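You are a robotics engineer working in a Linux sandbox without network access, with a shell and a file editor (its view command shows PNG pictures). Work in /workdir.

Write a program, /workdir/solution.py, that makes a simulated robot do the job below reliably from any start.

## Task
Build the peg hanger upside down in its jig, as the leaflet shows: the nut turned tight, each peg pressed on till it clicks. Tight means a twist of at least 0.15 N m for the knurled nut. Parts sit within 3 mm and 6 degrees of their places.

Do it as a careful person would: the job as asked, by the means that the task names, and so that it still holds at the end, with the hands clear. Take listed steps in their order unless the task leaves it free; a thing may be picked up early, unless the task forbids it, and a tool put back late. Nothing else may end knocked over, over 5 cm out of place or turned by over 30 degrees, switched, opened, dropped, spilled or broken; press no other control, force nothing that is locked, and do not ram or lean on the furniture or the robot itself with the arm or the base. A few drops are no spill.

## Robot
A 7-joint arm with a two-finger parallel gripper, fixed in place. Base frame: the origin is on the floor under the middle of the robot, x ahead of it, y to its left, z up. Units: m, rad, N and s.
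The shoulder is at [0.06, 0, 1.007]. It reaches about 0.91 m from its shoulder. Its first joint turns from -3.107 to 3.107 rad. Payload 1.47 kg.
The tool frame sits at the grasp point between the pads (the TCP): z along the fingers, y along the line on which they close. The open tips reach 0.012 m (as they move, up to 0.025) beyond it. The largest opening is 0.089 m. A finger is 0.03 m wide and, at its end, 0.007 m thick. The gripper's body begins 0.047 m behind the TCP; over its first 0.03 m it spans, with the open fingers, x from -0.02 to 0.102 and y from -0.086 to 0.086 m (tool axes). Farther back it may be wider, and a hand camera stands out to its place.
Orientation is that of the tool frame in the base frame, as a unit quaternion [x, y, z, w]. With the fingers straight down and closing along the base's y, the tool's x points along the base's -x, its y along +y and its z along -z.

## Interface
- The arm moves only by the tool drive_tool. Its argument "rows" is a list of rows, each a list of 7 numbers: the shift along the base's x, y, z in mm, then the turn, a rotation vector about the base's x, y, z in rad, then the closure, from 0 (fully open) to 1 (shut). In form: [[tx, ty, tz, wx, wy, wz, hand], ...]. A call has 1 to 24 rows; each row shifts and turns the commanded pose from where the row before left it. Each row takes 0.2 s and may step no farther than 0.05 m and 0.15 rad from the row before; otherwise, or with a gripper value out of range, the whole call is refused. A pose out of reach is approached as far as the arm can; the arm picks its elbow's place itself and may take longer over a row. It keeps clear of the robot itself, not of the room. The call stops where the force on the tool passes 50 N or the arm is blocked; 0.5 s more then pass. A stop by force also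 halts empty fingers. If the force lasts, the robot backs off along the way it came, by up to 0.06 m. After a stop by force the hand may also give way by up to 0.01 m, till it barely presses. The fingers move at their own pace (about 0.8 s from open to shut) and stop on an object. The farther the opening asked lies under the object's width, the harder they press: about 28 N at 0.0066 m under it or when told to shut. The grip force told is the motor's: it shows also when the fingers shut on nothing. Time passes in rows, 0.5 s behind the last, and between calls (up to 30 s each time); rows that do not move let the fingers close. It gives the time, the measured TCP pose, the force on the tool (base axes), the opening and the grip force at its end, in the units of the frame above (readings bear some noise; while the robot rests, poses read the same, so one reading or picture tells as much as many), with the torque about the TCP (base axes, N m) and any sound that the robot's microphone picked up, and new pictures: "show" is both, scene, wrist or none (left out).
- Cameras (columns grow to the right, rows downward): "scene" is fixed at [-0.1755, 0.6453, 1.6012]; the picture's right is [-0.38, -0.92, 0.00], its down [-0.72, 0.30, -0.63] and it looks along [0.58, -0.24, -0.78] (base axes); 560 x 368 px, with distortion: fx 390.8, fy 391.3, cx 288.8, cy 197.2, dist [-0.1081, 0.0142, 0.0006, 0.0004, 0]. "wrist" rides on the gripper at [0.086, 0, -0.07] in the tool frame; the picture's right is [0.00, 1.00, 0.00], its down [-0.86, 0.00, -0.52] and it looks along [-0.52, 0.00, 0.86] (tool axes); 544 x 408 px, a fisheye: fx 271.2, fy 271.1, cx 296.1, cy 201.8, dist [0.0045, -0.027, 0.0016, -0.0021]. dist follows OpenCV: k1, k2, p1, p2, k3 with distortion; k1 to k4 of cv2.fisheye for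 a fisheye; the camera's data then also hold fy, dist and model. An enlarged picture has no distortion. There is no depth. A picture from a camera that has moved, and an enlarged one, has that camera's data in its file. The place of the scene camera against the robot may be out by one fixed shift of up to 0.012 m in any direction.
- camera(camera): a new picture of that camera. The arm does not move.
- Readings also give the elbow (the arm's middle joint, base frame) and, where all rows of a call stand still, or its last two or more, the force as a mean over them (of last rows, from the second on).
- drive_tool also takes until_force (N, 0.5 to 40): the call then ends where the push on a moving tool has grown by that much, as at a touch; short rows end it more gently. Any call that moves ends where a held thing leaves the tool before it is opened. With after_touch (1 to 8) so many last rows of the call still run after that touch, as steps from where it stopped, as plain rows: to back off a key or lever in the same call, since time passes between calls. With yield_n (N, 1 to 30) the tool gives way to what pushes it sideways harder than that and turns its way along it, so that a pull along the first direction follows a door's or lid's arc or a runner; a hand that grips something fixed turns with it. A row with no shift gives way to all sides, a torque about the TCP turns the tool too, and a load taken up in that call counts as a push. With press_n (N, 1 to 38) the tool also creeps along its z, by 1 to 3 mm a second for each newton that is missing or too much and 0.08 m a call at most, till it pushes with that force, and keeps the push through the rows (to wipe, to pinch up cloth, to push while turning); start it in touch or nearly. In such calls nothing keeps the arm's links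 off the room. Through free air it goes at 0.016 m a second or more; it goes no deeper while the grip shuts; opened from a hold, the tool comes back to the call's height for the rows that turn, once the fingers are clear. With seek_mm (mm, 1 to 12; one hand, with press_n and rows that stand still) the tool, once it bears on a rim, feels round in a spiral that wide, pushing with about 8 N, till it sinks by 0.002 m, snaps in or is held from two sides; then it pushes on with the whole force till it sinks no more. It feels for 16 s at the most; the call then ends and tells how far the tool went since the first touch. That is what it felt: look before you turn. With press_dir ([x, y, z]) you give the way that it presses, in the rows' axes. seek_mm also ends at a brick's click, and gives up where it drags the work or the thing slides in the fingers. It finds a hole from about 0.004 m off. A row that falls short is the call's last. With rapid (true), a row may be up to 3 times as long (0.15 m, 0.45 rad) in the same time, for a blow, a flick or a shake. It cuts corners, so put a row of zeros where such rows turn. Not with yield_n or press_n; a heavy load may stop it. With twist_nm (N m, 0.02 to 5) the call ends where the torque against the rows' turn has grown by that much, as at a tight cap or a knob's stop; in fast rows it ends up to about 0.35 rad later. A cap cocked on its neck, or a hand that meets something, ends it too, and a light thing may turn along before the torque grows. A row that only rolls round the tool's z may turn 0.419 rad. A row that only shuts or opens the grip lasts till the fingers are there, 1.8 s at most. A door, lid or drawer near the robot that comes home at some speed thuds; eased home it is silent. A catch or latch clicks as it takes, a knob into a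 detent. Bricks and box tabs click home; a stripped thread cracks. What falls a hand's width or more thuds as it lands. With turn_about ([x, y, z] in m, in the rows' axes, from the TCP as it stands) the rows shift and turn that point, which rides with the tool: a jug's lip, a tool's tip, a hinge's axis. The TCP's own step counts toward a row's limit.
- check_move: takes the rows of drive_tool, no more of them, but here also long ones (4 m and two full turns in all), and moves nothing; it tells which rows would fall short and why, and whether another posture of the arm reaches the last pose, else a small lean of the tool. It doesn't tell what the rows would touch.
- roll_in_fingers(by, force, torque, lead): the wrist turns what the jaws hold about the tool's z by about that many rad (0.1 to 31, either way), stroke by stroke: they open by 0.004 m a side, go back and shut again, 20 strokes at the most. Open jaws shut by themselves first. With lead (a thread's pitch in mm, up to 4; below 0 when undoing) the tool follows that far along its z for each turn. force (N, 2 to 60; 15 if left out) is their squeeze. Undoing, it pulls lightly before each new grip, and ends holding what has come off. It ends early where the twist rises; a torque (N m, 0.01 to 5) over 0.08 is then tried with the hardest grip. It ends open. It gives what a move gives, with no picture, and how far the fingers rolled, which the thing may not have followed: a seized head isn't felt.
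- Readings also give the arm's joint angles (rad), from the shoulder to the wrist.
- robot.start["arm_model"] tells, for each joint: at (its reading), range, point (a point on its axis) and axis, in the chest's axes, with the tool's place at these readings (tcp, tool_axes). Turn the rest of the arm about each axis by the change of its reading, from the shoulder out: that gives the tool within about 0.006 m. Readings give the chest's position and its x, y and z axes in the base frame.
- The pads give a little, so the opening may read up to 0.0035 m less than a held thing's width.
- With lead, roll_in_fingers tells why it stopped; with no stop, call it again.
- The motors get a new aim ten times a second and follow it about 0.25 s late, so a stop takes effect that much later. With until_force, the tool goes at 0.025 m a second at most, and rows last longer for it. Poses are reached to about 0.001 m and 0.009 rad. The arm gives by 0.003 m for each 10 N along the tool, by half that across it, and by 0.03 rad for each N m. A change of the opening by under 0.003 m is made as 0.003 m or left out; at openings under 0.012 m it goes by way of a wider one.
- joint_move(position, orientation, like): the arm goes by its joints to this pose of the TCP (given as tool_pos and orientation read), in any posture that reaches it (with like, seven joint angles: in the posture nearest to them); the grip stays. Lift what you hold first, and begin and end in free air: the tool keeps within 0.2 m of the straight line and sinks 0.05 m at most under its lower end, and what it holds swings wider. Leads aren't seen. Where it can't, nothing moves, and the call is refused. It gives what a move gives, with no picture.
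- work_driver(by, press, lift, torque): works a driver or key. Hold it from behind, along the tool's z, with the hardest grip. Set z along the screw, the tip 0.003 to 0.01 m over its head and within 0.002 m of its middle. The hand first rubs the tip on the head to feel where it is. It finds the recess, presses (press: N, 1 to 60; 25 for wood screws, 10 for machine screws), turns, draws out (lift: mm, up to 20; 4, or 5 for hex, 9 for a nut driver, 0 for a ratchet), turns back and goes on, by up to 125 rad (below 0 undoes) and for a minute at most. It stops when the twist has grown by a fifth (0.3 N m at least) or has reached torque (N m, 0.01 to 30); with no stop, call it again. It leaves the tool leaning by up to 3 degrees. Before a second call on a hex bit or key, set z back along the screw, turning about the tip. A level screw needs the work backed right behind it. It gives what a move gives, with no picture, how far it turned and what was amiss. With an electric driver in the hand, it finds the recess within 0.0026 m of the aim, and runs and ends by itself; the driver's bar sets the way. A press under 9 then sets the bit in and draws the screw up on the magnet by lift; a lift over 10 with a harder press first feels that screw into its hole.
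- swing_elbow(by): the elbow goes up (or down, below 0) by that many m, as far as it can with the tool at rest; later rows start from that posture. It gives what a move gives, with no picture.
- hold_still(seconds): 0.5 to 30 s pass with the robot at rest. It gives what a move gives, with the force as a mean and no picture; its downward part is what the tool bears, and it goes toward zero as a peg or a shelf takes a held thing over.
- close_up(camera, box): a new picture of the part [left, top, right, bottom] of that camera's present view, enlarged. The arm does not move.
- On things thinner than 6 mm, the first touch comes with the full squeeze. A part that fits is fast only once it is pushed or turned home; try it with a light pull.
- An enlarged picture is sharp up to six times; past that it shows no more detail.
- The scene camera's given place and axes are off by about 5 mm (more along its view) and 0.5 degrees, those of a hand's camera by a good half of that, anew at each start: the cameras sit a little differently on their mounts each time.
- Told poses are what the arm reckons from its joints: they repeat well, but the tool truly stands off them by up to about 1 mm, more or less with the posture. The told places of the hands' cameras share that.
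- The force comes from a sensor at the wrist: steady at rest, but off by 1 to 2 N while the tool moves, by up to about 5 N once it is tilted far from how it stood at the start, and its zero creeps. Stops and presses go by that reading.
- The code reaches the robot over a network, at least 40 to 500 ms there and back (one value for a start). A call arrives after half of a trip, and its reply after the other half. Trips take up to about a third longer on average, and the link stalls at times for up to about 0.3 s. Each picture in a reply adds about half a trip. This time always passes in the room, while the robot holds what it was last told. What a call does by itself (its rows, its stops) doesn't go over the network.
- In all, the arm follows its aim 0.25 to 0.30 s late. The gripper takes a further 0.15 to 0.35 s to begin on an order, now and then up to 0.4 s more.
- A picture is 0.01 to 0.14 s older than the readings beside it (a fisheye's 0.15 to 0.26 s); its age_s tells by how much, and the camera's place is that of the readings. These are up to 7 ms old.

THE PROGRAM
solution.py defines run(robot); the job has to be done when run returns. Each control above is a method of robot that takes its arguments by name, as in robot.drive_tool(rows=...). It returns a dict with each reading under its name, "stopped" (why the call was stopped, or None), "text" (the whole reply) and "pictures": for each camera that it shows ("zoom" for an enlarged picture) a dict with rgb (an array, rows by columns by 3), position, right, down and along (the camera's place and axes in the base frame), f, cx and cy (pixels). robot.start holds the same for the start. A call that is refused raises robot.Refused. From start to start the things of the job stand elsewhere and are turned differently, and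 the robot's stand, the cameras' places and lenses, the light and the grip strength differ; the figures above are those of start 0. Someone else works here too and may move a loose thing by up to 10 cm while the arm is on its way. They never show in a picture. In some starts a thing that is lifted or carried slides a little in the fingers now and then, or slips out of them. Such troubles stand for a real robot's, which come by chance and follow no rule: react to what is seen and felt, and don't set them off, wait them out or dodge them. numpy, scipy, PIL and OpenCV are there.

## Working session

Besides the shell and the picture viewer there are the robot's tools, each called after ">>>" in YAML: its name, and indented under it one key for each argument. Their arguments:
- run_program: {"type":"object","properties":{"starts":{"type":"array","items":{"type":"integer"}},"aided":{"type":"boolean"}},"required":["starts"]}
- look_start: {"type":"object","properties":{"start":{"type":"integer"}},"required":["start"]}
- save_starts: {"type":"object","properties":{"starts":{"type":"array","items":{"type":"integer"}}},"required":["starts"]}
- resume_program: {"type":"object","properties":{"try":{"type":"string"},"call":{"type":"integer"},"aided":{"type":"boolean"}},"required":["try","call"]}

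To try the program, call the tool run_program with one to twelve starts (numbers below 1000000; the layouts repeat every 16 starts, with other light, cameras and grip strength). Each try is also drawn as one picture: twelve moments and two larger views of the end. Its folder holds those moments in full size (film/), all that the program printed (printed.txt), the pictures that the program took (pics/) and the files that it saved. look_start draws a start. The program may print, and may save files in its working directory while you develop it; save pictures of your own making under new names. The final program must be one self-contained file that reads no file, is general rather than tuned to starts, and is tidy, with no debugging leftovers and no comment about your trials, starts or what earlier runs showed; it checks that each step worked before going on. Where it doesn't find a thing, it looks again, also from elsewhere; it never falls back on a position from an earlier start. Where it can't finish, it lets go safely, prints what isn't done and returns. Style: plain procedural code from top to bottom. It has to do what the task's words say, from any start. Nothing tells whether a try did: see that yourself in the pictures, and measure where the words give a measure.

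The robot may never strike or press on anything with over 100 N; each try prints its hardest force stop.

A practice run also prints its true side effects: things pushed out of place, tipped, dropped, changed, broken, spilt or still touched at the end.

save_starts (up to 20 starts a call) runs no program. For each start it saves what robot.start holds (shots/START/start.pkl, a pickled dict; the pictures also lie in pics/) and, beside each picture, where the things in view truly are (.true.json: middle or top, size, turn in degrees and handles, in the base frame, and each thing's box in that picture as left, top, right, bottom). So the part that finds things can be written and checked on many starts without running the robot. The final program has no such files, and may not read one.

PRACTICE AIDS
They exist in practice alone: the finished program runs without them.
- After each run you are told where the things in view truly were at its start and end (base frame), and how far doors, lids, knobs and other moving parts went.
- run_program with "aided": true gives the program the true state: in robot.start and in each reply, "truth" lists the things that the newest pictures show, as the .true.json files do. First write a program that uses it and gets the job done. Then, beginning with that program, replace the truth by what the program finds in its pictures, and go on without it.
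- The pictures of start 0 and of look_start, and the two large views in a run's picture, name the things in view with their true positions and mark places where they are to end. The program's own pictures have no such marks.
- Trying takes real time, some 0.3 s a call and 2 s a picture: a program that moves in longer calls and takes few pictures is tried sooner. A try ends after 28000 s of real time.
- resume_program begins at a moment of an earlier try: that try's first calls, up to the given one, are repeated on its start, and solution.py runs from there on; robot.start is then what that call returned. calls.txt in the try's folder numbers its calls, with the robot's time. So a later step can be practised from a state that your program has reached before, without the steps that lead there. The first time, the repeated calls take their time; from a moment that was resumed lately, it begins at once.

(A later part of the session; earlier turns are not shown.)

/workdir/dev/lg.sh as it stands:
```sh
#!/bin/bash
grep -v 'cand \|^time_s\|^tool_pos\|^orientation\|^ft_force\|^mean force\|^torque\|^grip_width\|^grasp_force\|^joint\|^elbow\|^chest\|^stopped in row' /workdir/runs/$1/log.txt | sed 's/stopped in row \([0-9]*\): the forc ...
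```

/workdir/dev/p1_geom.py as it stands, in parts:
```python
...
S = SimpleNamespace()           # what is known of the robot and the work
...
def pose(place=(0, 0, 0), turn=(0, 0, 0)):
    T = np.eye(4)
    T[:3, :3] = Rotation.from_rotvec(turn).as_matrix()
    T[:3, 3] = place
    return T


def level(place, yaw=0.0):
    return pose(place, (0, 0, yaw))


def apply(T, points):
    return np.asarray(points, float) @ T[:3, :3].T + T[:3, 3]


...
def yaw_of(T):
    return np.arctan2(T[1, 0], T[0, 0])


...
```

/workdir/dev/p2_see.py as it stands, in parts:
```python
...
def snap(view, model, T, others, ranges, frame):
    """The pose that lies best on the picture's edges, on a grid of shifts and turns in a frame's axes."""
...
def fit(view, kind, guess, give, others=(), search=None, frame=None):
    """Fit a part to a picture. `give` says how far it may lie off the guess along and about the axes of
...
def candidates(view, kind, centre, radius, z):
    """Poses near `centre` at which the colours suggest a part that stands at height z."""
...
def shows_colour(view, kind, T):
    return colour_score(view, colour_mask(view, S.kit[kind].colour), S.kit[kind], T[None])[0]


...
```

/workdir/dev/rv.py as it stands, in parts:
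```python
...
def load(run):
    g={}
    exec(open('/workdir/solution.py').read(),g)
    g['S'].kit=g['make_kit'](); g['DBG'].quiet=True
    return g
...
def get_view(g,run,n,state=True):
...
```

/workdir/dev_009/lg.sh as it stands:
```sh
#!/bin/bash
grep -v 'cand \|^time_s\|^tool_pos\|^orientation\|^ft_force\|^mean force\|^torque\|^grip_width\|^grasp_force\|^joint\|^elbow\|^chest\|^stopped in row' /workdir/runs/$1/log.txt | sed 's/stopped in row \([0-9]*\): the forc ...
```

```bash
cd /workdir && for r in 009_start0 009_start5 009_start6; do echo "=== $r"; dev/lg.sh $r 200 | awk '/== peg/{p=1} p' | grep -v 'line_up\|LOW ELB\|grip peg\|gripped\|held \[' | head -120 | cut -c1-150; done | tail -230
```

```text
[ 823.0|v63] survey peg []
[ 830.9|v64] survey hub []
[ 830.9|v64] survey arm []
[ 830.9|v64] survey disc []
[ 830.9|v64] survey nut []
[ 830.9|v64] survey peg []
[ 830.9|v64] !! peg no loose peg is to be seen
[ 830.9|v64] == peg 5
[ 834.3|v65] survey hub []
[ 834.3|v65] survey arm []
[ 834.3|v65] survey disc []
[ 834.3|v65] survey nut []
[ 834.3|v65] survey peg []
[ 842.2|v66] survey hub []
[ 842.2|v66] survey arm []
[ 842.2|v66] survey disc []
[ 842.2|v66] survey nut []
[ 842.2|v66] survey peg []
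[ 842.2|v66] !! peg no loose peg is to be seen
[ 842.2|v66] == peg 5
[ 846.8|v67] survey hub []
[ 846.8|v67] survey arm []
[ 846.8|v67] survey disc []
[ 846.8|v67] survey nut []
[ 846.8|v67] survey peg []
[ 854.7|v68] survey hub []
[ 854.7|v68] survey arm []
[ 854.7|v68] survey disc []
[ 854.7|v68] survey nut []
[ 854.7|v68] survey peg []
[ 854.7|v68] !! peg no loose peg is to be seen
[ 854.7|v68] == peg 5
[ 858.1|v69] survey hub []
[ 858.1|v69] survey arm []
[ 858.1|v69] survey disc []
[ 858.1|v69] survey nut []
[ 858.1|v69] survey peg []
[ 865.8|v70] survey hub []
[ 865.8|v70] survey arm []
[ 865.8|v70] survey disc []
=== 009_start5
[ 467.2|v41] == peg 6
[ 470.3|v42] close look 0.99 [ 0.05 -0.75 0.79 0.05 -0.1 -3.3 ]
[ 480.8|v43] hold firm 1.0 [-1.48 -0.44 1.3 -0.4 -0.17 -0.66] slid 1.0 [-2.93 -0.37 3.92 0.11 -0.85 -1.1 ] opening 12.5
[ 480.8|v43] stud 0.6 [ 2.22 -4.72 0.63 -0.1 0.09 -0.9 ]
[ 486.0|v43] peg [ 0.22 0.26 9.98 0.34 0.09 -179.94] [-0.2 -0.1 1. ] 0]]
[ 489.0|v43] peg [ 0.72 0.27 9.98 0.34 0.09 -179.94] [-0.4 0. 1.2] 0]]
[ 492.2|v43] peg [ 0.63 -0.23 9.88 0.34 0.09 -179.94] [-0.3 0. 0.9] 0]]
[ 495.4|v43] peg [ 0.62 0.27 9.88 0.34 0.09 -179.94] [-0.4 -0.1 1.3] 0]]
[ 500.9|v43] REPLY ['ft_force: [-0.6, -0.1, 2.3]', 'mean force: [-1.79, -0.06, 10.68]', 'torque: [0.02, 0.06, -0.02]', 'grip_width: 0.0119', 'grasp_fo
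[ 500.9|v43] peg [ -1.26 -2.6 2.18 0.16 0.63 -179.94] [-0.6 -0.1 2.3] 0]]
heard: snap
[ 504.1|v44] peg 0.85 [-1.32 -2.63 4.81 -0.39 2.23 -0.12]
[ 504.1|v44] == peg 7
[ 508.4|v45] close look 0.98 [ 0.13 0.02 0.86 0.15 -0.1 1.7 ]
[ 519.9|v46] hold firm 0.74 [-0.97 -0.32 2.14 0.33 0.65 -1.11] slid 0.99 [-2.46 -0.18 -1.15 0.76 -0.27 -1.67] opening 11.9
[ 519.9|v46] stud 0.94 [-1.05 -6.31 0.82 -0.41 -0. -2.89]
[ 525.8|v46] peg [ 2.6 3.1 5.02 0.85 0.22 -179.91] [ 0.3 -0.4 0.8] 0]]
[ 528.8|v46] peg [ 2.53 3.12 5.02 0.74 0.45 -179.91] [-0.4 -0.5 1.1] 0]]
[ 531.8|v46] peg [ 2.43 3.26 5.01 0.51 0.35 -179.91] [-0.6 -0.3 1.3] 0]]
[ 534.7|v46] peg [ 2.67 3.12 5.02 0.74 0.45 -179.91] [-0.4 -0.5 1.4] 0]]
[ 552.0|v46] peg [ 1.88 2.4 4.56 -2.04 0.61 178.94] [1.4 0.4 7. ] 0.0, 1.0]]
[ 555.5|v47] peg 0.47 [-1.36 1.52 7.08 0.35 -0.41 0.44]
[ 555.5|v47] == peg 0
[ 561.0|v48] close look 0.97 [ 0.24 0.05 0.85 0.17 -0.04 1.32]
[ 571.0|v49] hold firm 0.74 [-0.1 -1.04 0.6 -0.43 -0.09 0.06] slid 1.0 [-1.38 -0.9 -2.21 0.5 0.19 -1.25] opening 11.9
[ 571.0|v49] stud 0.57 [-0.63 -6.26 -0.1 -0.01 -0. -2.34]
[ 576.3|v49] peg [ 0.31 -0.56 10.14 0.01 -0.13 0.18] [-0.2 0. 0.9] 0]]
[ 579.1|v49] peg [ 0.43 -1.03 10.15 -0.23 -0.06 0.18] [0.3 0.1 0.9] 0]]
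[ 581.8|v49] peg [ 0.54 -1.22 10.15 -0.23 -0.06 0.18] [0.1 0.1 0.9] 0]]
[ 584.5|v49] peg [-0.04 -1.04 10.06 -0.15 0.19 0.02] [-0.2 -0.3 1.2] 0]]
[ 591.4|v49] REPLY ['ft_force: [-0.7, -0.3, 1.5]', 'mean force: [-1.14, -0.6, 11.59]', 'torque: [0.06, 0.09, -0.07]', 'grip_width: 0.0119', 'grasp_for
[ 591.4|v49] peg [-1.39 -3.1 1.84 0.9 0.29 -0.14] [-0.7 -0.3 1.5] 0.0, 1.0]]
heard: snap
[ 594.5|v50] peg 0.54 [-1.34 -2.77 2.79 -0.45 0.28 2.42]
[ 594.5|v50] == peg 1
[ 597.8|v51] close look 0.96 [ 0.16 -0.12 0.83 0.07 -0.08 -1.85]
[ 607.1|v52] hold firm 0.99 [-1.65 0.35 -0.78 0.43 0.41 -1.08] slid 0.99 [-1.64 0.37 -0.67 0.69 -0.58 -1.53] opening 11.9
[ 607.1|v52] stud 0.91 [ 0.04 -3.38 0.06 0.04 -0.02 -1.84]
[ 612.3|v52] peg [ 0.18 0.4 10.28 -0.21 -0.04 0.27] [ 0.9 -0.6 2.1] 0]]
[ 615.6|v52] peg [ 0.27 -0.1 7.68 -0.21 -0.04 0.27] [-0.1 -0.7 2.6] 0]]
[ 618.2|v52] peg [ 0.33 0.12 7.48 -0.21 -0.04 0.27] [ 0. -0.4 2.6] 0]]
[ 621.0|v52] peg [ 0.41 -0.09 7.48 -0.21 -0.04 0.27] [ 0. -0.5 2.8] 0]]
[ 638.3|v52] peg [-0.36 1.15 7.49 -0.6 0.28 -1.12] [2.7 0.7 7.4] 0]]
[ 642.0|v53] peg 0.89 [ 0.28 0.97 6.49 0.19 -0.64 -0.19]
[ 642.0|v53] == peg 2
[ 645.1|v54] close look 0.97 [ -0.15 -0.47 0.63 -0.16 -0.03 176.25]
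[ 655.3|v55] hold firm 0.86 [ 1.92 0.26 1.84 -0.45 -1.02 0.8 ] slid 0.99 [ 4.61 0.31 6.66 -0.49 0.9 -0.8 ] opening 11.9
[ 655.3|v55] stud 0.92 [ 0.84 0.93 -0.34 -0.17 0.13 1.07]
[ 659.8|v55] peg [ -0.03 -0.32 8.62 -0.43 -0.32 -179.9 ] [-0.5 0.3 1.6] 0]]
[ 662.2|v55] peg [ -0.31 -0.41 8.59 -0.07 -0.14 -179.9 ] [-0.2 0.1 1.6] 0]]
[ 664.8|v55] peg [ -0.2 0.09 8.58 0.11 -0.13 -179.9 ] [-1.3 -0.1 2.2] 0]]
[ 667.3|v55] peg [ -0.38 0.1 8.35 0.65 0.05 -179.9 ] [-0.5 0.1 1.7] 0]]
[ 684.6|v55] peg [ 0.17 -1.51 8.31 0.43 -0.39 179.29] [-1. -2.8 10.6] 1, -0.0001, 1.0]]
[ 688.1|v55] REPLY ['ft_force: [0.4, -0.1, 0.6]', 'torque: [0.03, 0.07, -0.03]', 'grip_width: 0.0264', 'grasp_force: 0.1', 'heard: thud, thud, thud, t
[ 688.1|v56] peg 0.49 [-1.45 0.93 7.39 0.23 0.22 -2.24]
[ 688.1|v56] == peg 3
[ 692.4|v57] close look 0.97 [ 0.17 0.17 0.79 0.11 -0.06 -0.11]
[ 701.4|v58] hold firm 0.97 [-1.93 -0.23 1.33 -0.36 0.62 -0.23] slid 0.97 [-3.14 -0.24 3.52 -0.48 -0.42 -0.21] opening 11.9
[ 701.4|v58] stud 0.95 [ 1.32 1.94 0.46 -0.12 -0.06 1.13]
[ 704.8|v58] peg [ 0.27 0.15 9.36 -0.4 0.19 179.79] [-0.4 0. 2.4] 0]]
[ 707.8|v58] peg [ 0.13 0.57 8.96 -0.4 0.19 179.79] [-0.6 0.2 4.1] 0.0, 1.0]]
[ 710.8|v58] peg [ 0.13 0.57 7.06 -0.4 0.19 179.79] [0.3 0. 0.9] 0]]
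[ 713.4|v58] peg [ 0.2 0.36 7.16 -0.4 0.19 179.79] [-0.2 -0.1 1.5] 0]]
[ 730.8|v58] peg [ 0.54 0.42 6.84 0.69 -0.45 179.02] [1.9 1.7 7.1] 001, 1.0]]
[ 734.5|v59] peg 0.84 [ 1.01 -0.34 8.16 0.12 1.25 -0.63]
[ 734.5|v59] == peg 4
[ 737.5|v60] close look 0.96 [ 0.36 0.83 0.7 0.12 -0.04 3.4 ]
[ 746.5|v61] hold firm 0.97 [-1.77 0.09 1.21 0.11 0.45 -0.4 ] slid 0.97 [-3.43 0.04 4.15 0.08 -0.26 -0.75] opening 11.9
[ 746.5|v61] stud 0.96 [ 0.32 -1.71 0.79 -0.24 -0.05 0.04]
[ 752.3|v61] peg [ 0.14 0.9 8.13 -0.04 -0.34 179.91] [0.3 0. 1.9] 0]]
[ 756.0|v61] REPLY ['ft_force: [-2.7, 0.2, 13.8]', 'torque: [0.05, 0.23, -0.02]', 'grip_width: 0.0119', 'grasp_force: 28.2', 'heard: snap']
[ 756.0|v61] peg [ 0.02 1.6 1.83 -0.04 -0.34 179.91] [-2.7 0.2 13.8] 0.0, 1.0]]
heard: snap
[ 758.8|v61] peg [ 0.04 1.48 1.83 0.09 -0.47 179.91] [ 0.3 -0.5 2.3] 0]]
[ 761.7|v61] peg [ -0.24 1.19 1.82 0.21 -0.34 179.91] [-0.4 -0.2 2.3] 0]]
[ 779.0|v61] peg [ 0.29 0.44 1.83 -0.54 -0.6 178.62] [ 0. -2.5 8.3] 0.0, 1.0]]
[ 782.7|v62] peg 0.84 [ 0.66 0.19 4.12 0.24 0.85 -1.18]
[ 782.7|v62] == peg 5
[ 785.6|v63] close look 0.95 [ 0.39 0.16 0.77 -0.11 -0.03 -2.2 ]
[ 795.1|v64] hold firm 0.99 [-1.68 0.06 1.49 0.18 0.04 -0.53] slid 0.99 [-3.47 0.03 4.65 0.08 -0.81 -0.57] opening 11.9
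[ 795.1|v64] stud 0.93 [-0.76 -4.38 0.78 -0.33 -0.06 -1.93]
[ 801.0|v64] peg [ 0.85 0.17 8.71 0.55 -0.21 -179.95] [ 0.6 -0.4 2.3] 0]]
[ 804.5|v64] peg [ 0.89 0.35 6.1 -0.11 -0.5 -179.94] [ 0.6 -0.2 2. ] 0]]
[ 807.5|v64] peg [ 0.67 0.55 6.1 -0.11 -0.5 -179.94] [ 0.2 -0.2 1.9] 0]]
[ 810.7|v64] peg [ 0.53 0.68 6.1 -0.11 -0.5 -179.94] [ 0.5 -0.2 1.7] 0]]
[ 828.0|v64] peg [ 1.27 -1.13 6.11 -0.33 -0.28 179.18] [1.2 1. 7. ] 0.0, 1.0]]
[ 831.7|v65] peg 0.85 [ 1.45 -1.13 8.22 -0.09 1.24 -0.2 ]
=== 009_start6
[ 444.2|v41] == peg 6
[ 446.8|v42] close look 0.96 [-0.17 0.17 0.78 -0.15 -0.02 -2.27]
[ 456.5|v43] hold firm 1.0 [-1.46 -0.45 1.12 -0.51 -0.17 0.39] slid 1.0 [-2.97 -0.44 3.94 -0.47 -0.79 0.53] opening 12.0
[ 456.5|v43] stud 0.36 [ 2.1 0.33 -0.69 0.35 -0. -0.89]
[ 461.1|v43] peg [ 0.37 0.46 3.71 -0.08 -0.08 179.92] [-0.6 0. 0.9] 0]]
[ 464.0|v43] peg [ 1.07 0.47 3.61 -0.08 -0.08 179.92] [-0.8 0.3 1. ] 0]]
[ 466.9|v43] peg [ 0.77 0.27 3.61 -0.08 -0.08 179.92] [-0.8 0.2 1.4] 0]]
[ 470.0|v43] peg [ 0.97 0.17 3.61 -0.08 -0.08 179.92] [-0.6 0.1 1.4] 0]]
[ 487.2|v43] peg [ 1.11 -1.26 3.44 -1.33 -0.08 179.12] [1.4 1. 5.6] 0.0, 1.0]]
[ 490.4|v44] peg 0.43 [ 1.12 2.48 -8.69 1.45 -0.52 -2.06]
[ 490.4|v44] == peg 7
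[ 494.4|v45] close look 0.97 [-0.87 0.15 0.8 0.1 -0.03 0.99]
[ 505.0|v46] hold firm 0.97 [-1.38 -0.64 1.61 -0.56 0.94 0.08] slid 0.98 [-2.66 -0.61 3.97 -0.28 0.54 -0.07] opening 12.0
[ 505.0|v46] stud 0.62 [ 3.12 -6. 0.07 -0.08 -0.17 -1.05]
[ 507.8|v46] peg [ 0.11 0.56 11.48 0.26 0.24 -179.7 ] [-0.6 0. 1.1] 0]]
[ 510.7|v46] peg [ 0.48 0.22 11.48 0.26 0.24 -179.7 ] [-0.6 0. 1. ] 0]]
[ 513.5|v46] peg [ 0.71 -0.26 11.48 0.26 0.24 -179.7 ] [-0.7 0.1 1.4] 0]]
[ 516.3|v46] peg [ 0.5 -0.48 11.48 0.26 0.24 -179.7 ] [-0.5 0.1 1.1] 0]]
[ 523.9|v46] REPLY ['ft_force: [-2.2, -0.8, 2.5]', 'mean force: [-1.58, -0.24, 10.62]', 'torque: [-0.01, 0.02, -0.03]', 'grip_width: 0.012', 'grasp_fo
[ 523.9|v46] peg [ -1.63 -4.41 3.48 0.23 0.64 -179.96] [-2.2 -0.8 2.5] 0.0, 1.0]]
heard: snap
[ 526.7|v47] peg 0.39 [-0.65 -1.21 5.53 -0.13 1.63 -0.26]
[ 526.7|v47] == peg 0
[ 531.7|v48] close look 0.96 [-0.8 0.1 0.88 0.07 0.03 1.9 ]
[ 539.3|v48] REPLY ['ft_force: [-0.2, 0.1, -0.3]', 'torque: [-0.01, -0.03, -0.01]', 'grip_width: 0.0', 'grasp_force: 20.8', 'heard: thud', 'stopped in
[ 539.3|v48] !! peg a part slipped out of the fingers
[ 539.3|v48] == peg 0
[ 541.0|v49] close look 0.97 [ -0.69 0.4 0.78 -0.02 0.15 177.74]
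[ 549.7|v50] hold firm 1.0 [ 0.46 -0.19 -1.23 -0.33 0.2 -0.66] slid 0.99 [ 0.09 -0.19 -1.84 -0.35 0.39 -0.67] opening 12.0
[ 549.7|v50] stud 0.93 [-0.68 -6.31 -1.47 -0.66 -0.17 -3.38]
[ 553.6|v50] peg [ 0.1 -0.44 9.01 -0.18 0.38 -179.66] [-0.7 -0.2 1.5] 0]]
[ 557.2|v50] REPLY ['ft_force: [-3.8, -0.8, 12.8]', 'torque: [-0.06, 0.16, -0.03]', 'grip_width: 0.012', 'grasp_force: 27.9', 'heard: snap']
[ 557.2|v50] peg [ 0.45 -1.4 2.21 -0.08 -0.14 179.93] [-3.8 -0.8 12.8] 3, -0.0001, 1.0]]
heard: snap
[ 559.9|v50] peg [ 0.54 -1.39 2.21 -0.08 -0.14 179.85] [-0.9 0.3 1.2] 0]]
[ 562.5|v50] peg [ 0.32 -1.01 2.21 -0.08 -0.14 179.85] [-0.3 0.3 0.8] 0]]
[ 579.7|v50] peg [ 0.38 -0.44 2.22 0.14 0.38 178.72] [ 0. -3.2 8.7] 1, -0.0001, 1.0]]
[ 582.9|v51] peg 0.84 [ 0.47 0.02 3.01 -0.33 -0.22 -0.82]
[ 582.9|v51] == peg 1
[ 586.1|v52] close look 0.96 [ -0.17 0.05 0.54 -0.14 0.04 176. ]
[ 595.2|v53] hold firm 0.98 [ 0.99 0.11 0.07 0.28 -0.39 0.06] slid 0.98 [ 1.4 0.11 0.84 0.33 -0.16 0.13] opening 12.0
[ 595.2|v53] stud 0.94 [-0.18 -2.34 0.19 0.03 -0.05 -1.38]
[ 599.1|v53] peg [ -0.04 -0.83 8.44 0.49 0.49 -179.74] [-0.2 0. 1.4] 0]]
[ 603.0|v53] peg [ -0.33 -0.85 1.94 0.49 0.49 -179.74] [-0.3 0.1 0.4] 0]]
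heard: snap
[ 605.4|v53] peg [ -0.34 -0.71 1.94 0.49 0.49 -179.74] [-1. -0.1 0.9] 0]]
[ 607.8|v53] peg [ -0.48 -0.72 1.94 0.49 0.49 -179.74] [-0.5 0. 1. ] 0]]
[ 625.0|v53] peg [ 0.01 -0.54 2.04 0.33 -0.12 179.39] [-0.4 -3.5 10. ] 1, -0.0001, 1.0]]
[ 628.2|v54] peg 0.89 [-0.03 -0.29 2.4 0.1 -0.58 -0.47]
[ 628.2|v54] == peg 2
[ 631.7|v55] close look 0.96 [-0.1 -0.07 0.75 0.04 0.01 0.25]
[ 641.3|v56] hold firm 0.97 [-0.91 -0.14 1.86 -0.16 -0.2 -0.16] slid 0.97 [-2.45 -0.15 4.76 -0.4 -1.76 0.19] opening 12.0
[ 641.3|v56] stud 0.94 [ 1.48 -1.57 -1.02 -0.14 0.08 -0.98]
[ 644.3|v56] peg [-1.41 0.36 11.14 0.15 0.49 0.15] [-0.1 0.1 2.6] 0]]
[ 647.9|v56] REPLY ['ft_force: [-3.3, -0.6, 14.5]', 'torque: [-0.06, 0.18, -0.02]', 'grip_width: 0.012', 'grasp_force: 28.3', 'heard: snap']
[ 647.9|v56] peg [-1.9 0.53 4.34 0.27 0.38 0.15] [-3.3 -0.6 14.5] 0.0, 1.0]]
heard: snap
[ 650.3|v56] peg [-2.36 0.28 4.25 0.02 0.82 0.15] [ 0.8 -0.3 0.8] 0]]
[ 652.7|v56] peg [-2.1 0.25 4.34 -0.19 0.36 0.15] [ 2.6 1. -0.1] 0.0, 1.0]]
[ 670.0|v56] peg [-1.35 -2.01 4.25 0.13 0.83 -1.11] [ 0.8 -1.3 9.7] 0.0, 1.0]]
[ 673.2|v57] peg 0.89 [-0.89 -2.27 4.69 0.06 -0.55 -0.55]
[ 673.2|v57] == peg 3
[ 677.2|v58] close look 0.99 [ 0.36 0.81 0.43 0.08 -0.08 3.95]
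[ 685.9|v59] hold firm 0.97 [-1.77 0.27 1.44 0.17 0.84 -0.3 ] slid 0.97 [-3.1 0.26 3.91 0.02 0.23 -0.22] opening 12.0
[ 685.9|v59] stud 0.96 [ 1.65 -3.07 1.17 0.06 -0.19 -1.6 ]
[ 688.7|v59] peg [ -0.37 1.07 10.43 -0.07 0.13 179.96] [-0.4 0.1 0.2] 0]]
[ 691.6|v59] peg [ -0.49 1.84 9.83 -0.19 -0.21 179.95] [-1.3 -1.5 3.2] 0.0, 1.0]]
[ 694.5|v59] peg [ -0.37 1.07 7.83 -0.07 0.13 179.96] [-0.5 -0.5 0.1] 0]]
[ 697.0|v59] peg [ -0.42 0.85 7.73 -0.07 0.13 179.96] [-1.2 -0.8 1.1] 0.0, 1.0]]
[ 714.2|v59] peg [ -0.28 -0.26 7.52 0.54 -0.82 178.72] [-1.7 -3.7 8.7] 2, -0.0001, 1.0]]
[ 717.5|v60] peg 0.93 [ 2.32 -0.11 8.67 0.65 -0.16 -0.86]
[ 717.5|v60] == peg 4
[ 720.5|v61] close look 0.99 [-0.29 0.68 0.34 -0. -0.13 -0.65]
[ 728.9|v62] hold firm 0.94 [-1.37 0.29 1.5 0.19 0.33 -0.19] slid 0.99 [-2.93 0.23 4.33 -0.67 -0.43 0.81] opening 12.0
[ 728.9|v62] stud 0.43 [ 2.26 -6.39 -0.18 -0.12 -0.3 -2.75]
[ 732.5|v62] peg [ -0.43 0.98 7.97 -0.62 0. -179.82] [-0.3 0. 1.8] 0]]
[ 736.0|v62] peg [ -0.35 1.19 5.07 -0.62 0. -179.82] [-0.7 0.2 2.1] 0.0, 1.0]]
[ 738.9|v62] peg [ -0.54 1.07 5.07 -0.62 0. -179.82] [-0.9 -0.3 2.4] 0.0, 1.0]]
[ 741.7|v62] peg [ -0.41 0.88 5.07 -0.62 0. -179.82] [-1. 0. 2.] 0.0, 1.0]]
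[ 759.0|v62] peg [ 0.62 0.69 5.07 0.44 -1.26 178.79] [1.5 0.9 6.9] 0.0, 1.0]]
[ 762.3|v63] peg 0.84 [ 1.51 0.98 7.96 0.01 0.98 -0.92]
[ 762.3|v63] == peg 5
[ 764.1|v64] survey hub []
[ 764.1|v64] survey arm []
[ 764.1|v64] survey disc []
[ 764.1|v64] survey nut []
[ 764.1|v64] survey peg [(354.0, -212.0, 92)]
[ 770.6|v65] survey hub []
[ 770.6|v65] survey arm []
[ 770.6|v65] survey disc []
[ 770.6|v65] survey nut []
[ 770.6|v65] survey peg []
[ 775.2|v66] close look 0.87 [ -0.1 -0.02 0.63 -0.07 -0.12 177.65]
[ 783.8|v67] hold firm 1.0 [-1.12 0.03 -0.27 0.47 -0.02 -0.88] slid 1.0 [-1.62 0.06 0.7 0.77 -0.46 -1.32] opening 12.0
[ 783.8|v67] stud 0.96 [ 0.15 -5.64 -0.41 -0.06 -0.13 -1.54]
[ 789.0|v67] peg [ 0.24 -0. 8.63 -0.19 0.13 0.2 ] [-0.1 0.1 1.4] 0]]
[ 792.6|v67] peg [ 0.55 0.19 6.03 -0.3 0.09 0.2 ] [-0.6 0. 2. ] 0.0, 1.0]]
[ 795.6|v67] peg [ 0.72 -0.08 6.03 -0.3 0.09 0.2 ] [-0.6 0. 1.8] 0]]
[ 798.6|v67] peg [ 0.79 -0.05 6.03 -0.14 0.03 0.2 ] [-0.1 -0.2 1.6] 0]]
[ 815.8|v67] peg [ 0.84 -0.61 5.73 0.25 -0.55 -1.18] [ 0.2 -2.1 8.6] 0.0, 1.0]]
[ 819.0|v68] peg 0.88 [ 0.27 -0.78 7.04 -0.12 -0. -0.54]
```

```bash
cd /workdir && ls runs/009_start6 runs/009_start6/film | head -60; ls start0/pics; tail -40 runs/009_start6/printed.txt | cut -c1-250
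```

```text
runs/009_start6:
calls.txt
dbg
film
film.png
log.txt
pics
printed.txt
solution.py

runs/009_start6/film:
00_0s.png
01_30s.png
02_64s.png
03_91s.png
04_118s.png
05_156s.png
06_196s.png
07_248s.png
08_417s.png
09_524s.png
10_670s.png
11_820s.png
000_scene.json
000_scene.png
000_wrist.json
000_wrist.png
peg: a part slipped out of the fingers
```

View /workdir/start0/pics/000_scene.png

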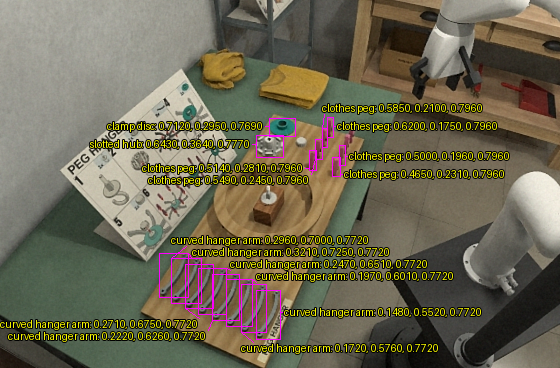

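View /workdir/runs/009_start6/film.png

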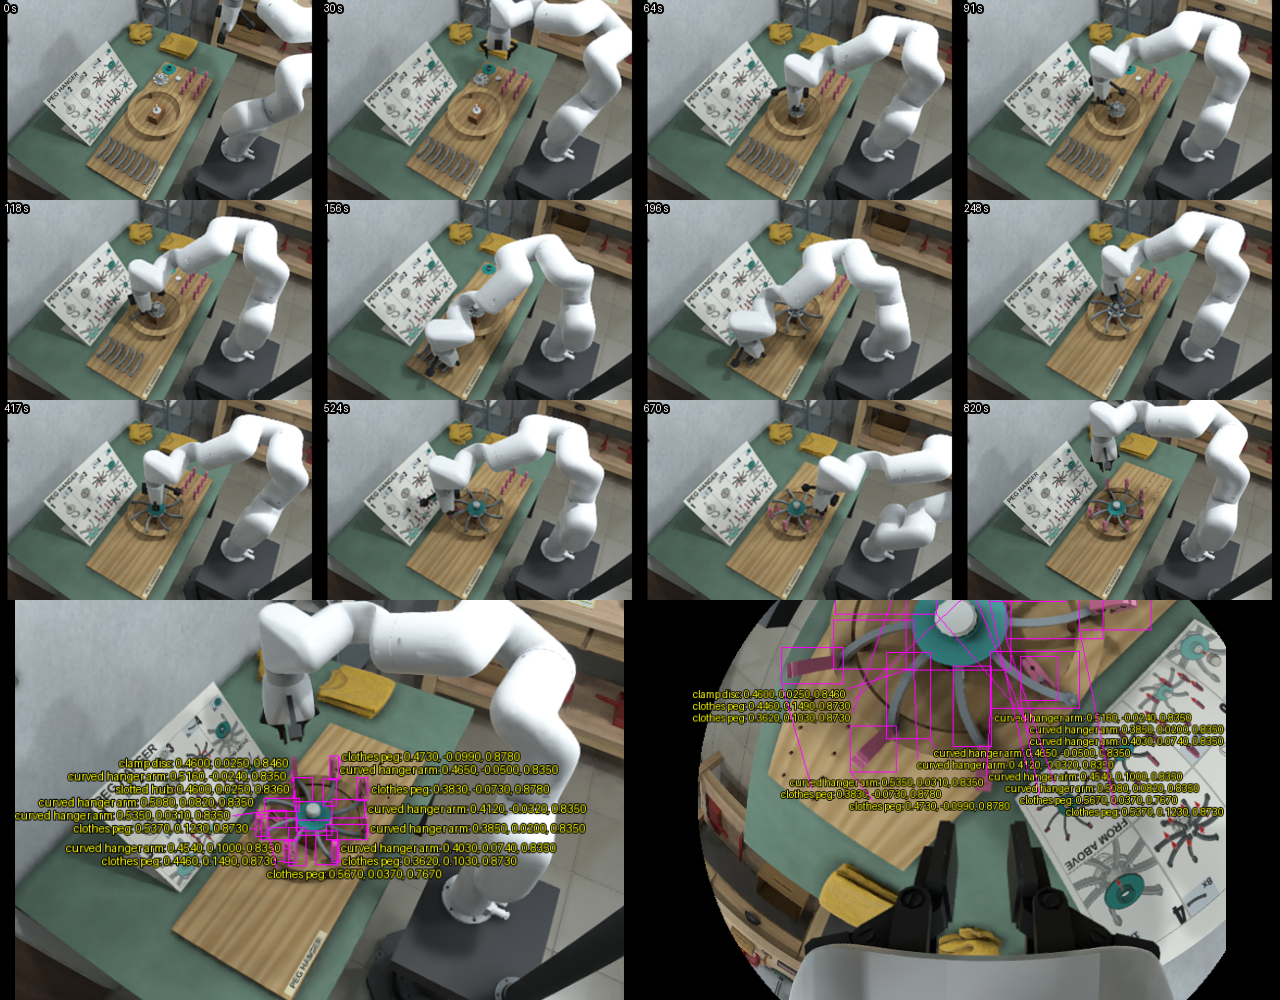

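```bash
cd /workdir && grep -n 'survey peg\|!!' runs/009_start6/log.txt | head; grep -n -B3 -A16 'heard: thud' runs/009_start6/log.txt | head -40 | cut -c1-400; sed -n 1,60p runs/009_start6/calls.txt | cut -c1-220; grep -h 'REPLY' runs/009_start*/log.txt | grep -o "'[a-z ]*:[^']*'" | grep -v 'ft_force\|torque:\|grip_width\|grasp_force\|mean force' | sed 's/[0-9.]\+/N/g' | sort | uniq -c
```

```text
24:[  31.8|v7] survey peg [(341.0, -315.0, 90), (411.0, -315.0, 90), (341.0, -265.0, 89), (412.0, -165.0, 92), (341.0, -215.0, 89), (342.0, -165.0, 92), (411.0, -215.0, 93), (412.0, -265.0, 86)]
47:[  44.4|v8] survey peg []
273:[ 539.3|v48] !! peg a part slipped out of the fingers
380:[ 764.1|v64] survey peg [(354.0, -212.0, 92)]
389:[ 770.6|v65] survey peg []
269-[ 531.7|v48]    grip peg room 21.11 lean 0.0
270-[ 537.1|v48]    gripped 12.0 27.6 [-0.3  0.2  0.2]
271-[ 537.1|v48]    held [-0. -0. -1.] 0.0
272:[ 539.3|v48]   REPLY ['ft_force: [-0.2, 0.1, -0.3]', 'torque: [-0.01, -0.03, -0.01]', 'grip_width: 0.0', 'grasp_force: 20.8', 'heard: thud', 'stopped in row 8: the held thing left the tool; the commanded pose is now the measured one']
273-[ 539.3|v48] !! peg a part slipped out of the fingers
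274-[ 539.3|v48] == peg 0
275-[ 539.3|v48]    grip peg room 21.32 lean 0.0
276-[ 541.0|v49]    close look 0.97 [ -0.69   0.4    0.78  -0.02   0.15 177.74]
277-[ 541.0|v49]    grip peg room 20.44 lean 0.0
278-[ 546.1|v49]    gripped 12.0 27.8 [-0.2  0.3  0. ]
279-[ 546.1|v49]    held [-0. -0. -1.] -0.0
280-[ 549.7|v50]    hold firm 1.0 [ 0.46 -0.19 -1.23 -0.33  0.2  -0.66] slid 0.99 [ 0.09 -0.19 -1.84 -0.35  0.39 -0.67] opening 12.0
281-[ 549.7|v50]    stud 0.93 [-0.68 -6.31 -1.47 -0.66 -0.17 -3.38]
282-[ 550.8|v50]    line_up miss [0.45 0.43 0.  ]
283-[ 551.6|v50]    line_up miss [-0.25  0.13  0.  ]
284-[ 553.6|v50]    peg [   0.1    -0.44    9.01   -0.18    0.38 -179.66] [-0.7 -0.2  1.5] 0]]
285-stopped in row 7: the force on the tool changed by as much as was asked; the commanded pose now lies on the row's line, as far along as the tool got
286-[ 557.2|v50]   REPLY ['ft_force: [-3.8, -0.8, 12.8]', 'torque: [-0.06, 0.16, -0.03]', 'grip_width: 0.012', 'grasp_force: 27.9', 'heard: snap']
287-[ 557.2|v50]    peg [  0.45  -1.4    2.21  -0.08  -0.14 179.93] [-3.8 -0.8 12.8] 3, -0.0001, 1.0]]
288-heard: snap
1 7.6 s drive_tool
2 8.4 s drive_tool
3 8.5 s close_up
4 9.5 s swing_elbow
5 11.3 s drive_tool
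6 11.4 s close_up
7 14.9 s drive_tool
8 14.9 s close_up
9 18.1 s drive_tool
10 18.2 s close_up
11 21.4 s drive_tool
12 21.5 s close_up
13 24.7 s drive_tool
14 24.8 s close_up
15 30.4 s drive_tool
16 31.8 s drive_tool
17 31.8 s close_up
18 44.4 s drive_tool
19 44.5 s close_up
20 50.4 s drive_tool
21 50.4 s close_up
22 52.3 s drive_tool
23 54.1 s drive_tool
24 55.5 s drive_tool
25 58.3 s drive_tool
26 58.3 s close_up
27 59.5 s drive_tool
28 64.4 s drive_tool
29 65.6 s drive_tool
30 67.0 s drive_tool
31 67.1 s close_up
32 70.3 s drive_tool
33 70.4 s close_up
34 71.7 s drive_tool
35 73.5 s drive_tool
36 74.9 s drive_tool
37 80.3 s drive_tool
38 83.7 s drive_tool
39 83.7 s close_up
40 84.9 s drive_tool
41 85.7 s drive_tool
42 88.9 s drive_tool
43 90.1 s drive_tool
44 91.3 s drive_tool
45 91.4 s close_up
46 96.9 s drive_tool
47 99.9 s drive_tool
48 100.0 s close_up
49 101.4 s drive_tool
50 103.2 s drive_tool
51 104.6 s drive_tool
52 110.0 s drive_tool
53 112.2 s drive_tool
54 112.3 s close_up
55 113.4 s drive_tool
56 114.3 s drive_tool
57 115.1 s drive_tool
58 118.3 s drive_tool
59 119.5 s drive_tool
60 120.7 s drive_tool
      9 'fingers rolled: N'
      8 'heard: snap'
      1 'heard: thud'
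      1 'heard: thud, thud, thud, thud'
      3 'stopped: the twist at the wrist rose to the torque asked for'
      9 'strokes: N'
      1 'the tool went since the first touch: [-N, -N, -N]'
      3 'the tool went since the first touch: [N, -N, -N]'
```

```bash
cd /workdir && awk '/== peg 6/{p=1} p' runs/009_start0/log.txt | head -60 | cut -c1-600
```

```text
[ 474.0|v41] == peg 6
[ 474.0|v41]    grip peg room 20.76 lean 0.0
[ 477.1|v42]    close look 0.97 [-0.58  0.06  0.71 -0.05 -0.12 -0.3 ]
[ 477.1|v42]    grip peg room 20.81 lean 0.0
[ 483.1|v42]    gripped 11.9 28.0 [ 1.3 -1.   0.2]
[ 483.1|v42]    held [ 0.01 -0.   -1.  ] 0.0
[ 487.8|v43]    hold firm 0.99 [-1.68  0.44  1.21  0.42 -0.24  0.39] slid 1.0 [-3.49  0.41  4.51  0.31 -1.01  0.68] opening 11.9
[ 487.8|v43]    stud 0.91 [-0.95  4.44  0.83  0.04  0.08  2.25]
[ 489.2|v43]    line_up miss [-0.72 -0.04 -0.  ]
[ 490.1|v43]    line_up miss [ 0.34 -0.39 -0.  ]
[ 491.1|v43]    line_up miss [ 0.24 -0.19 -0.  ]
[ 493.7|v43]    peg [   0.59   -0.26    9.32    0.57   -0.1  -179.73] [ 1.3 -0.9  1.6] 0]]
stopped in row 9: the force on the tool changed by as much as was asked; the commanded pose now lies on the row's line, as far along as the tool got
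[ 497.4|v43]    peg [   0.98   -0.08    7.84    1.37   -0.06 -179.73] [-0.3 -3.1 14.2] 3, -0.0003, 1.0]]
[ 501.2|v43]   REPLY ['ft_force: [-0.6, -4.5, 22.8]', 'torque: [-0.12, 0.29, -0.01]', 'grip_width: 0.0119', 'grasp_force: 27.5', 'heard: snap']
[ 501.2|v43]    peg [   2.55   -0.21    2.05    1.61    0.04 -179.73] [-0.6 -4.5 22.8] 4, -0.0005, 1.0]]
heard: snap
[ 504.9|v43]    peg [   3.56   -0.19    2.07    2.18   -0.01 -179.72] [ 0.2 -2.3  3. ] 1, -0.0001, 1.0]]
stopped in row 15: the force on the tool changed by as much as was asked; the commanded pose now lies on the row's line, as far along as the tool got
[ 522.3|v43]    peg [  3.61  -0.43   2.    -2.9    0.13 179.36] [ 1.9 -2.7  9.1] 1, -0.0002, 1.0]]
[ 525.8|v44]    peg 0.87 [ 1.5   0.42  4.05 -0.18  1.25  0.5 ]
[ 525.8|v44] == peg 7
[ 525.8|v44]    grip peg room 21.18 lean 0.0
[ 530.2|v45]    close look 0.98 [-0.82  0.12  0.66 -0.12 -0.09  0.43]
[ 530.2|v45]    grip peg room 21.06 lean 0.0
[ 536.1|v45]    gripped 11.9 27.8 [ 1.3 -1.3  0.3]
[ 536.1|v45]    held [ 0.01  0.   -1.  ] -0.0
[ 541.7|v46]    hold firm 0.96 [-1.39  0.33  1.42  0.18  0.99 -0.56] slid 0.99 [-3.17  0.33  4.59  0.47  0.34 -0.12] opening 11.9
[ 541.7|v46]    stud 0.93 [-0.33  3.39  0.94 -0.34 -0.07  1.03]
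[ 543.2|v46]    line_up miss [0.49 0.46 0.  ]
[ 544.2|v46]    line_up miss [ 0.   -0.75  0.  ]
[ 545.3|v46]    line_up miss [ 0.5   0.05 -0.  ]
[ 548.2|v46]    peg [  0.82   0.09   8.58  -0.1   -0.36 179.69] [ 1.1 -0.5  1.8] 0]]
stopped in row 11: the force on the tool changed by as much as was asked; the commanded pose now lies on the row's line, as far along as the tool got
[ 552.0|v46]    peg [  0.79  -0.07   5.98  -0.35  -0.11 179.69] [-0.6 -3.7 14.4] 2, -0.0003, 1.0]]
[ 555.5|v46]    peg [  1.14  -0.59   1.98  -0.73  -0.23 179.69] [ 0.8 -1.1  3.3] 1, -0.0001, 1.0]]
heard: snap
stopped in row 14: the force on the tool changed by as much as was asked; the commanded pose now lies on the row's line, as far along as the tool got
[ 559.2|v46]    peg [  0.94  -0.49   1.98  -0.73  -0.23 179.69] [ 0.9 -1.2  2.1] 0]]
stopped in row 15: the force on the tool changed by as much as was asked; the commanded pose now lies on the row's line, as far along as the tool got
[ 576.6|v46]    peg [  0.33  -0.07   1.88  -0.86   0.66 179.37] [ 2.  -1.2  9. ] 1, -0.0002, 1.0]]
[ 580.6|v47]    peg 0.89 [ 0.01  0.29  2.8  -0.05  1.2  -0.51]
[ 580.6|v47] == peg 0
[ 580.6|v47]    grip peg room 21.07 lean 0.0
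[ 585.9|v48]    close look 0.98 [-0.75  0.2   0.59 -0.05 -0.1  -0.77]
[ 585.9|v48]    grip peg room 21.22 lean 0.0
[ 592.0|v48]    gripped 11.9 27.7 [ 0.8 -1.8  0.4]
[ 592.0|v48]    held [ 0.  0. -1.] -0.01
[ 596.5|v49]    hold firm 1.0 [-0.35 -0.25 -0.2   0.37 -0.08  0.21] slid 0.99 [-0.46 -0.25  0.02  0.42 -0.23  0.17] opening 11.9
[ 596.5|v49]    stud 0.94 [-0.59  1.42 -0.23  0.11  0.01 -0.08]
[ 598.0|v49]    line_up miss [-0.4  -1.43 -0.  ]
[ 598.9|v49]    line_up miss [-0.05  0.49  0.  ]
[ 599.9|v49]    line_up miss [-0.45 -0.61  0.  ]
[ 602.4|v49]    peg [ 0.04 -1.11  8.44 -0.46 -0.32  0.08] [ 1.3 -1.5  1.9] 0]]
stopped in row 9: the force on the tool changed by as much as was asked; the commanded pose now lies on the row's line, as far along as the tool got
[ 606.1|v49]    peg [ 0.11 -0.9   6.04 -0.46 -0.32  0.08] [ 1.  -2.   1.7] 001, 1.0]]
stopped in row 15: the force on the tool changed by as much as was asked; the commanded pose now lies on the row's line, as far along as the tool got
[ 609.5|v49]    peg [ 0.18 -1.11  6.04 -0.46 -0.32  0.08] [ 1.1 -1.8  1.4] 0]]
stopped in row 14: the force on the tool changed by as much as was asked; the commanded pose now lies on the row's line, as far along as the tool got
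[ 612.7|v49]    peg [ 0.25 -1.18  6.14 -0.46 -0.32  0.08] [ 0.8 -2.   1.4] 0]]
```

```bash
cd /workdir && cat > dev/t_s.py <<'EOF'
import sys; sys.path.insert(0,'dev')
from rv import *
g=load(None); S=g['S']; g['DBG'].quiet=2
run='009_start0'
for n in (7,63,65):
    v=get_view(g,run,n)
    c=g['apply'](S.board,(260,0,0))
    print(n,c, g['apply'](np.linalg.inv(S.board),(464,231,761)), g['pixels'](v,np.array([[464,231,761],[464,231,831.]])), v.raw.shape)
    t=time.time()
    f=g['detect'](v,'peg',c,170,S.board[2,3])
    print(len(f),time.time()-t)
EOF
python3 dev/t_s.py; python3 dev/rv.py 009_start0 3 p 7 63 65
```

```text
7 [597.81 265.43 761.22] [ 189.59 -118.88   -0.22] [[392.85 378.93]
 [420.58 414.26]] (544, 544, 3)
      cand peg [619.95 175.12 796.22] 135.66 0.93 0.71
      cand peg [570.57 125.68 796.21] 135.63 0.91 0.88
      cand peg [499.88 196.58 796.21] 132.48 0.84 0.95
      cand peg [535.16 161.31 796.21] 133.4 0.84 0.88
      cand peg [584.89 210.79 796.21] 131.3 0.84 0.72
      cand peg [549.13 246.07 796.22] 137.06 0.81 0.88
      cand peg [513.93 281.49 796.22] 135.61 0.8 0.89
      cand peg [466.7  235.37 796.21] -177.64 0.57 0.93
7 5.9725182056427
63 [597.81 265.43 761.22] [ 189.59 -118.88   -0.22] [[394.76 378.94]
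 [422.61 414.35]] (544, 544, 3)
      cand peg [466.27 235.88 796.22] -179.92 0.58 0.85
      cand peg [478.46 432.01 796.22] 130.8 0.5 0.94
0 1.5161099433898926
65 [597.81 265.43 761.22] [ 189.59 -118.88   -0.22] [[190.78 612.26]
 [180.81 662.47]] (544, 544, 3)
0 0.0053899288177490234
```

View /workdir/pics/a.png

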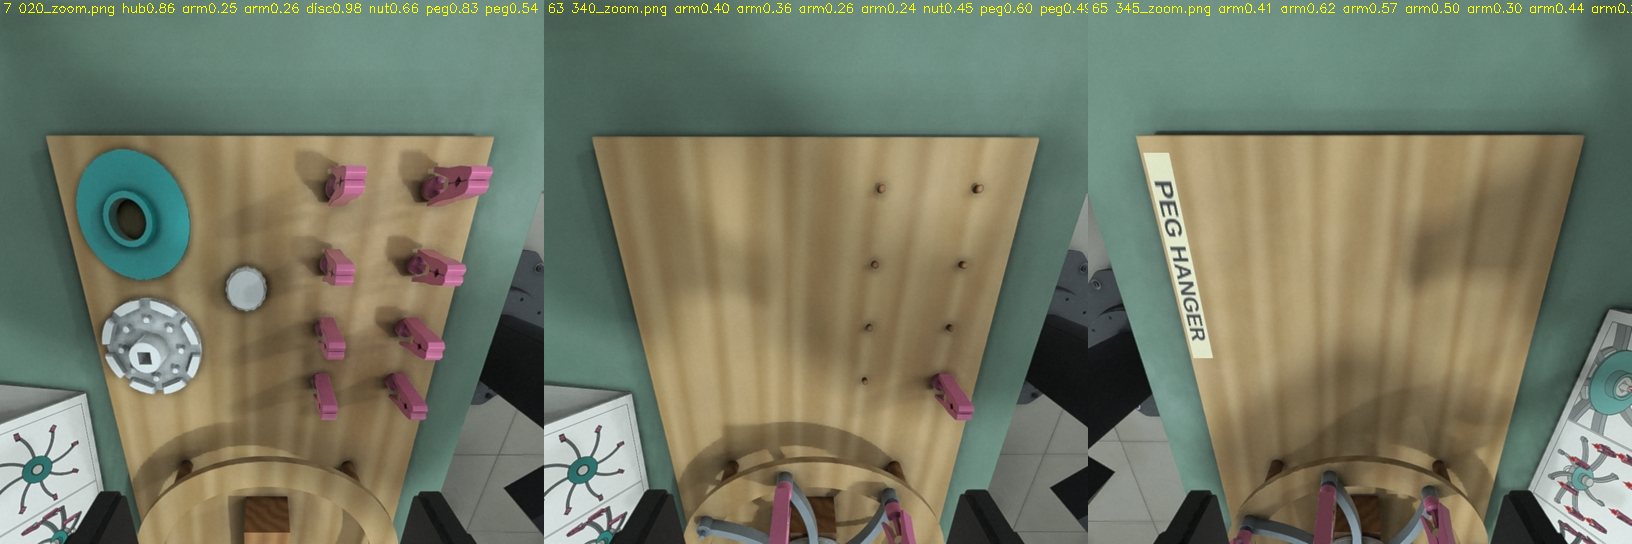

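```bash
cd /workdir && cat > dev/t_s.py <<'EOF'
import sys; sys.path.insert(0,'dev')
from rv import *
g=load(None); S=g['S']; g['DBG'].quiet=2
globals().update({k:v for k,v in g.items() if k not in globals()})
run='009_start0'
v=get_view(g,run,63)
c=apply(S.board,(260,0,0))
model=S.kit['peg']
for guess in candidates(v,'peg',c,170,S.board[2,3])[:2]:
    print('guess',guess[:3,3])
    for yaw in np.arange(0,np.pi,0.3):
        T,s=snap(v,model,guess@level((0,0,0),yaw),(),(8,8,0,0,0,0.15),guess@pose(model.middle))
        U,sh=fit(v,'peg',T,(3,3,.3,.002,.002,.1))
        print(round(np.degrees(yaw)),T[:2,3],round(s*1000,1),U[:2,3],round(np.degrees(yaw_of(U))),round(sh,2),round(shows_colour(v,'peg',U),2))
U,sh=fit(v,'peg',level((464,231,761.2),np.radians(135)),(3,3,.3,.002,.002,.1)); print(U[:2,3],sh, snap(v,model,U,(),(.1,.1,0,0,0,0),U)[1])
EOF
python3 dev/t_s.py
```

```text
guess [463.81 229.43 761.22]
0 [463.81 229.43] 22.0 [463.05 229.11] -5 0.64 0.99
17 [463.81 227.65] 21.2 [463.82 228.16] 1 0.57 0.98
34 [462.03 229.43] 19.3 [464.73 229.24] 39 0.32 1.0
52 [469.15 232.98] 17.7 [468.68 232.21] 64 0.51 0.91
69 [469.15 232.98] 20.1 [466.91 231.92] 76 0.55 1.0
86 [468.26 232.98] 22.3 [466.26 231.77] 79 0.56 1.0
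103 [465.59 230.32] 21.5 [464.95 230.97] 89 0.51 1.0
120 [464.7  232.98] 22.8 [464.24 232.01] 134 0.8 1.0
138 [463.81 232.98] 26.0 [464.16 231.92] 136 0.79 1.0
155 [462.92 232.98] 22.8 [464.19 231.96] 140 0.77 1.0
172 [466.48 235.65] 26.4 [466.27 235.89] -180 0.58 0.85
guess [477.81 427.43 761.22]
0 [482.26 422.98] 17.1 [482.18 425.16] -10 0.34 0.83
17 [482.26 422.98] 16.2 [481.43 423.92] 14 0.31 0.81
34 [469.81 422.1 ] 16.2 [468.66 421.84] 42 0.32 -0.0
52 [469.81 422.1 ] 15.3 [468.66 421.84] 42 0.32 -0.0
69 [477.81 419.43] 15.6 [476.66 418.94] 82 0.33 0.39
86 [483.15 435.43] 16.8 [480.38 434.93] 106 0.34 0.94
103 [469.81 422.1 ] 22.6 [468.7  422.84] 119 0.6 0.08
120 [477.81 435.43] 27.2 [480.29 435.37] 126 0.67 0.94
138 [477.81 433.65] 29.0 [478.46 432.01] 131 0.5 0.94
155 [476.92 431.87] 23.6 [477.81 431.65] 146 0.45 0.94
172 [482.26 422.98] 18.4 [481.75 423.07] 157 0.4 0.75
[464.15 231.86] 0.8073022312373225 0.025628744
```

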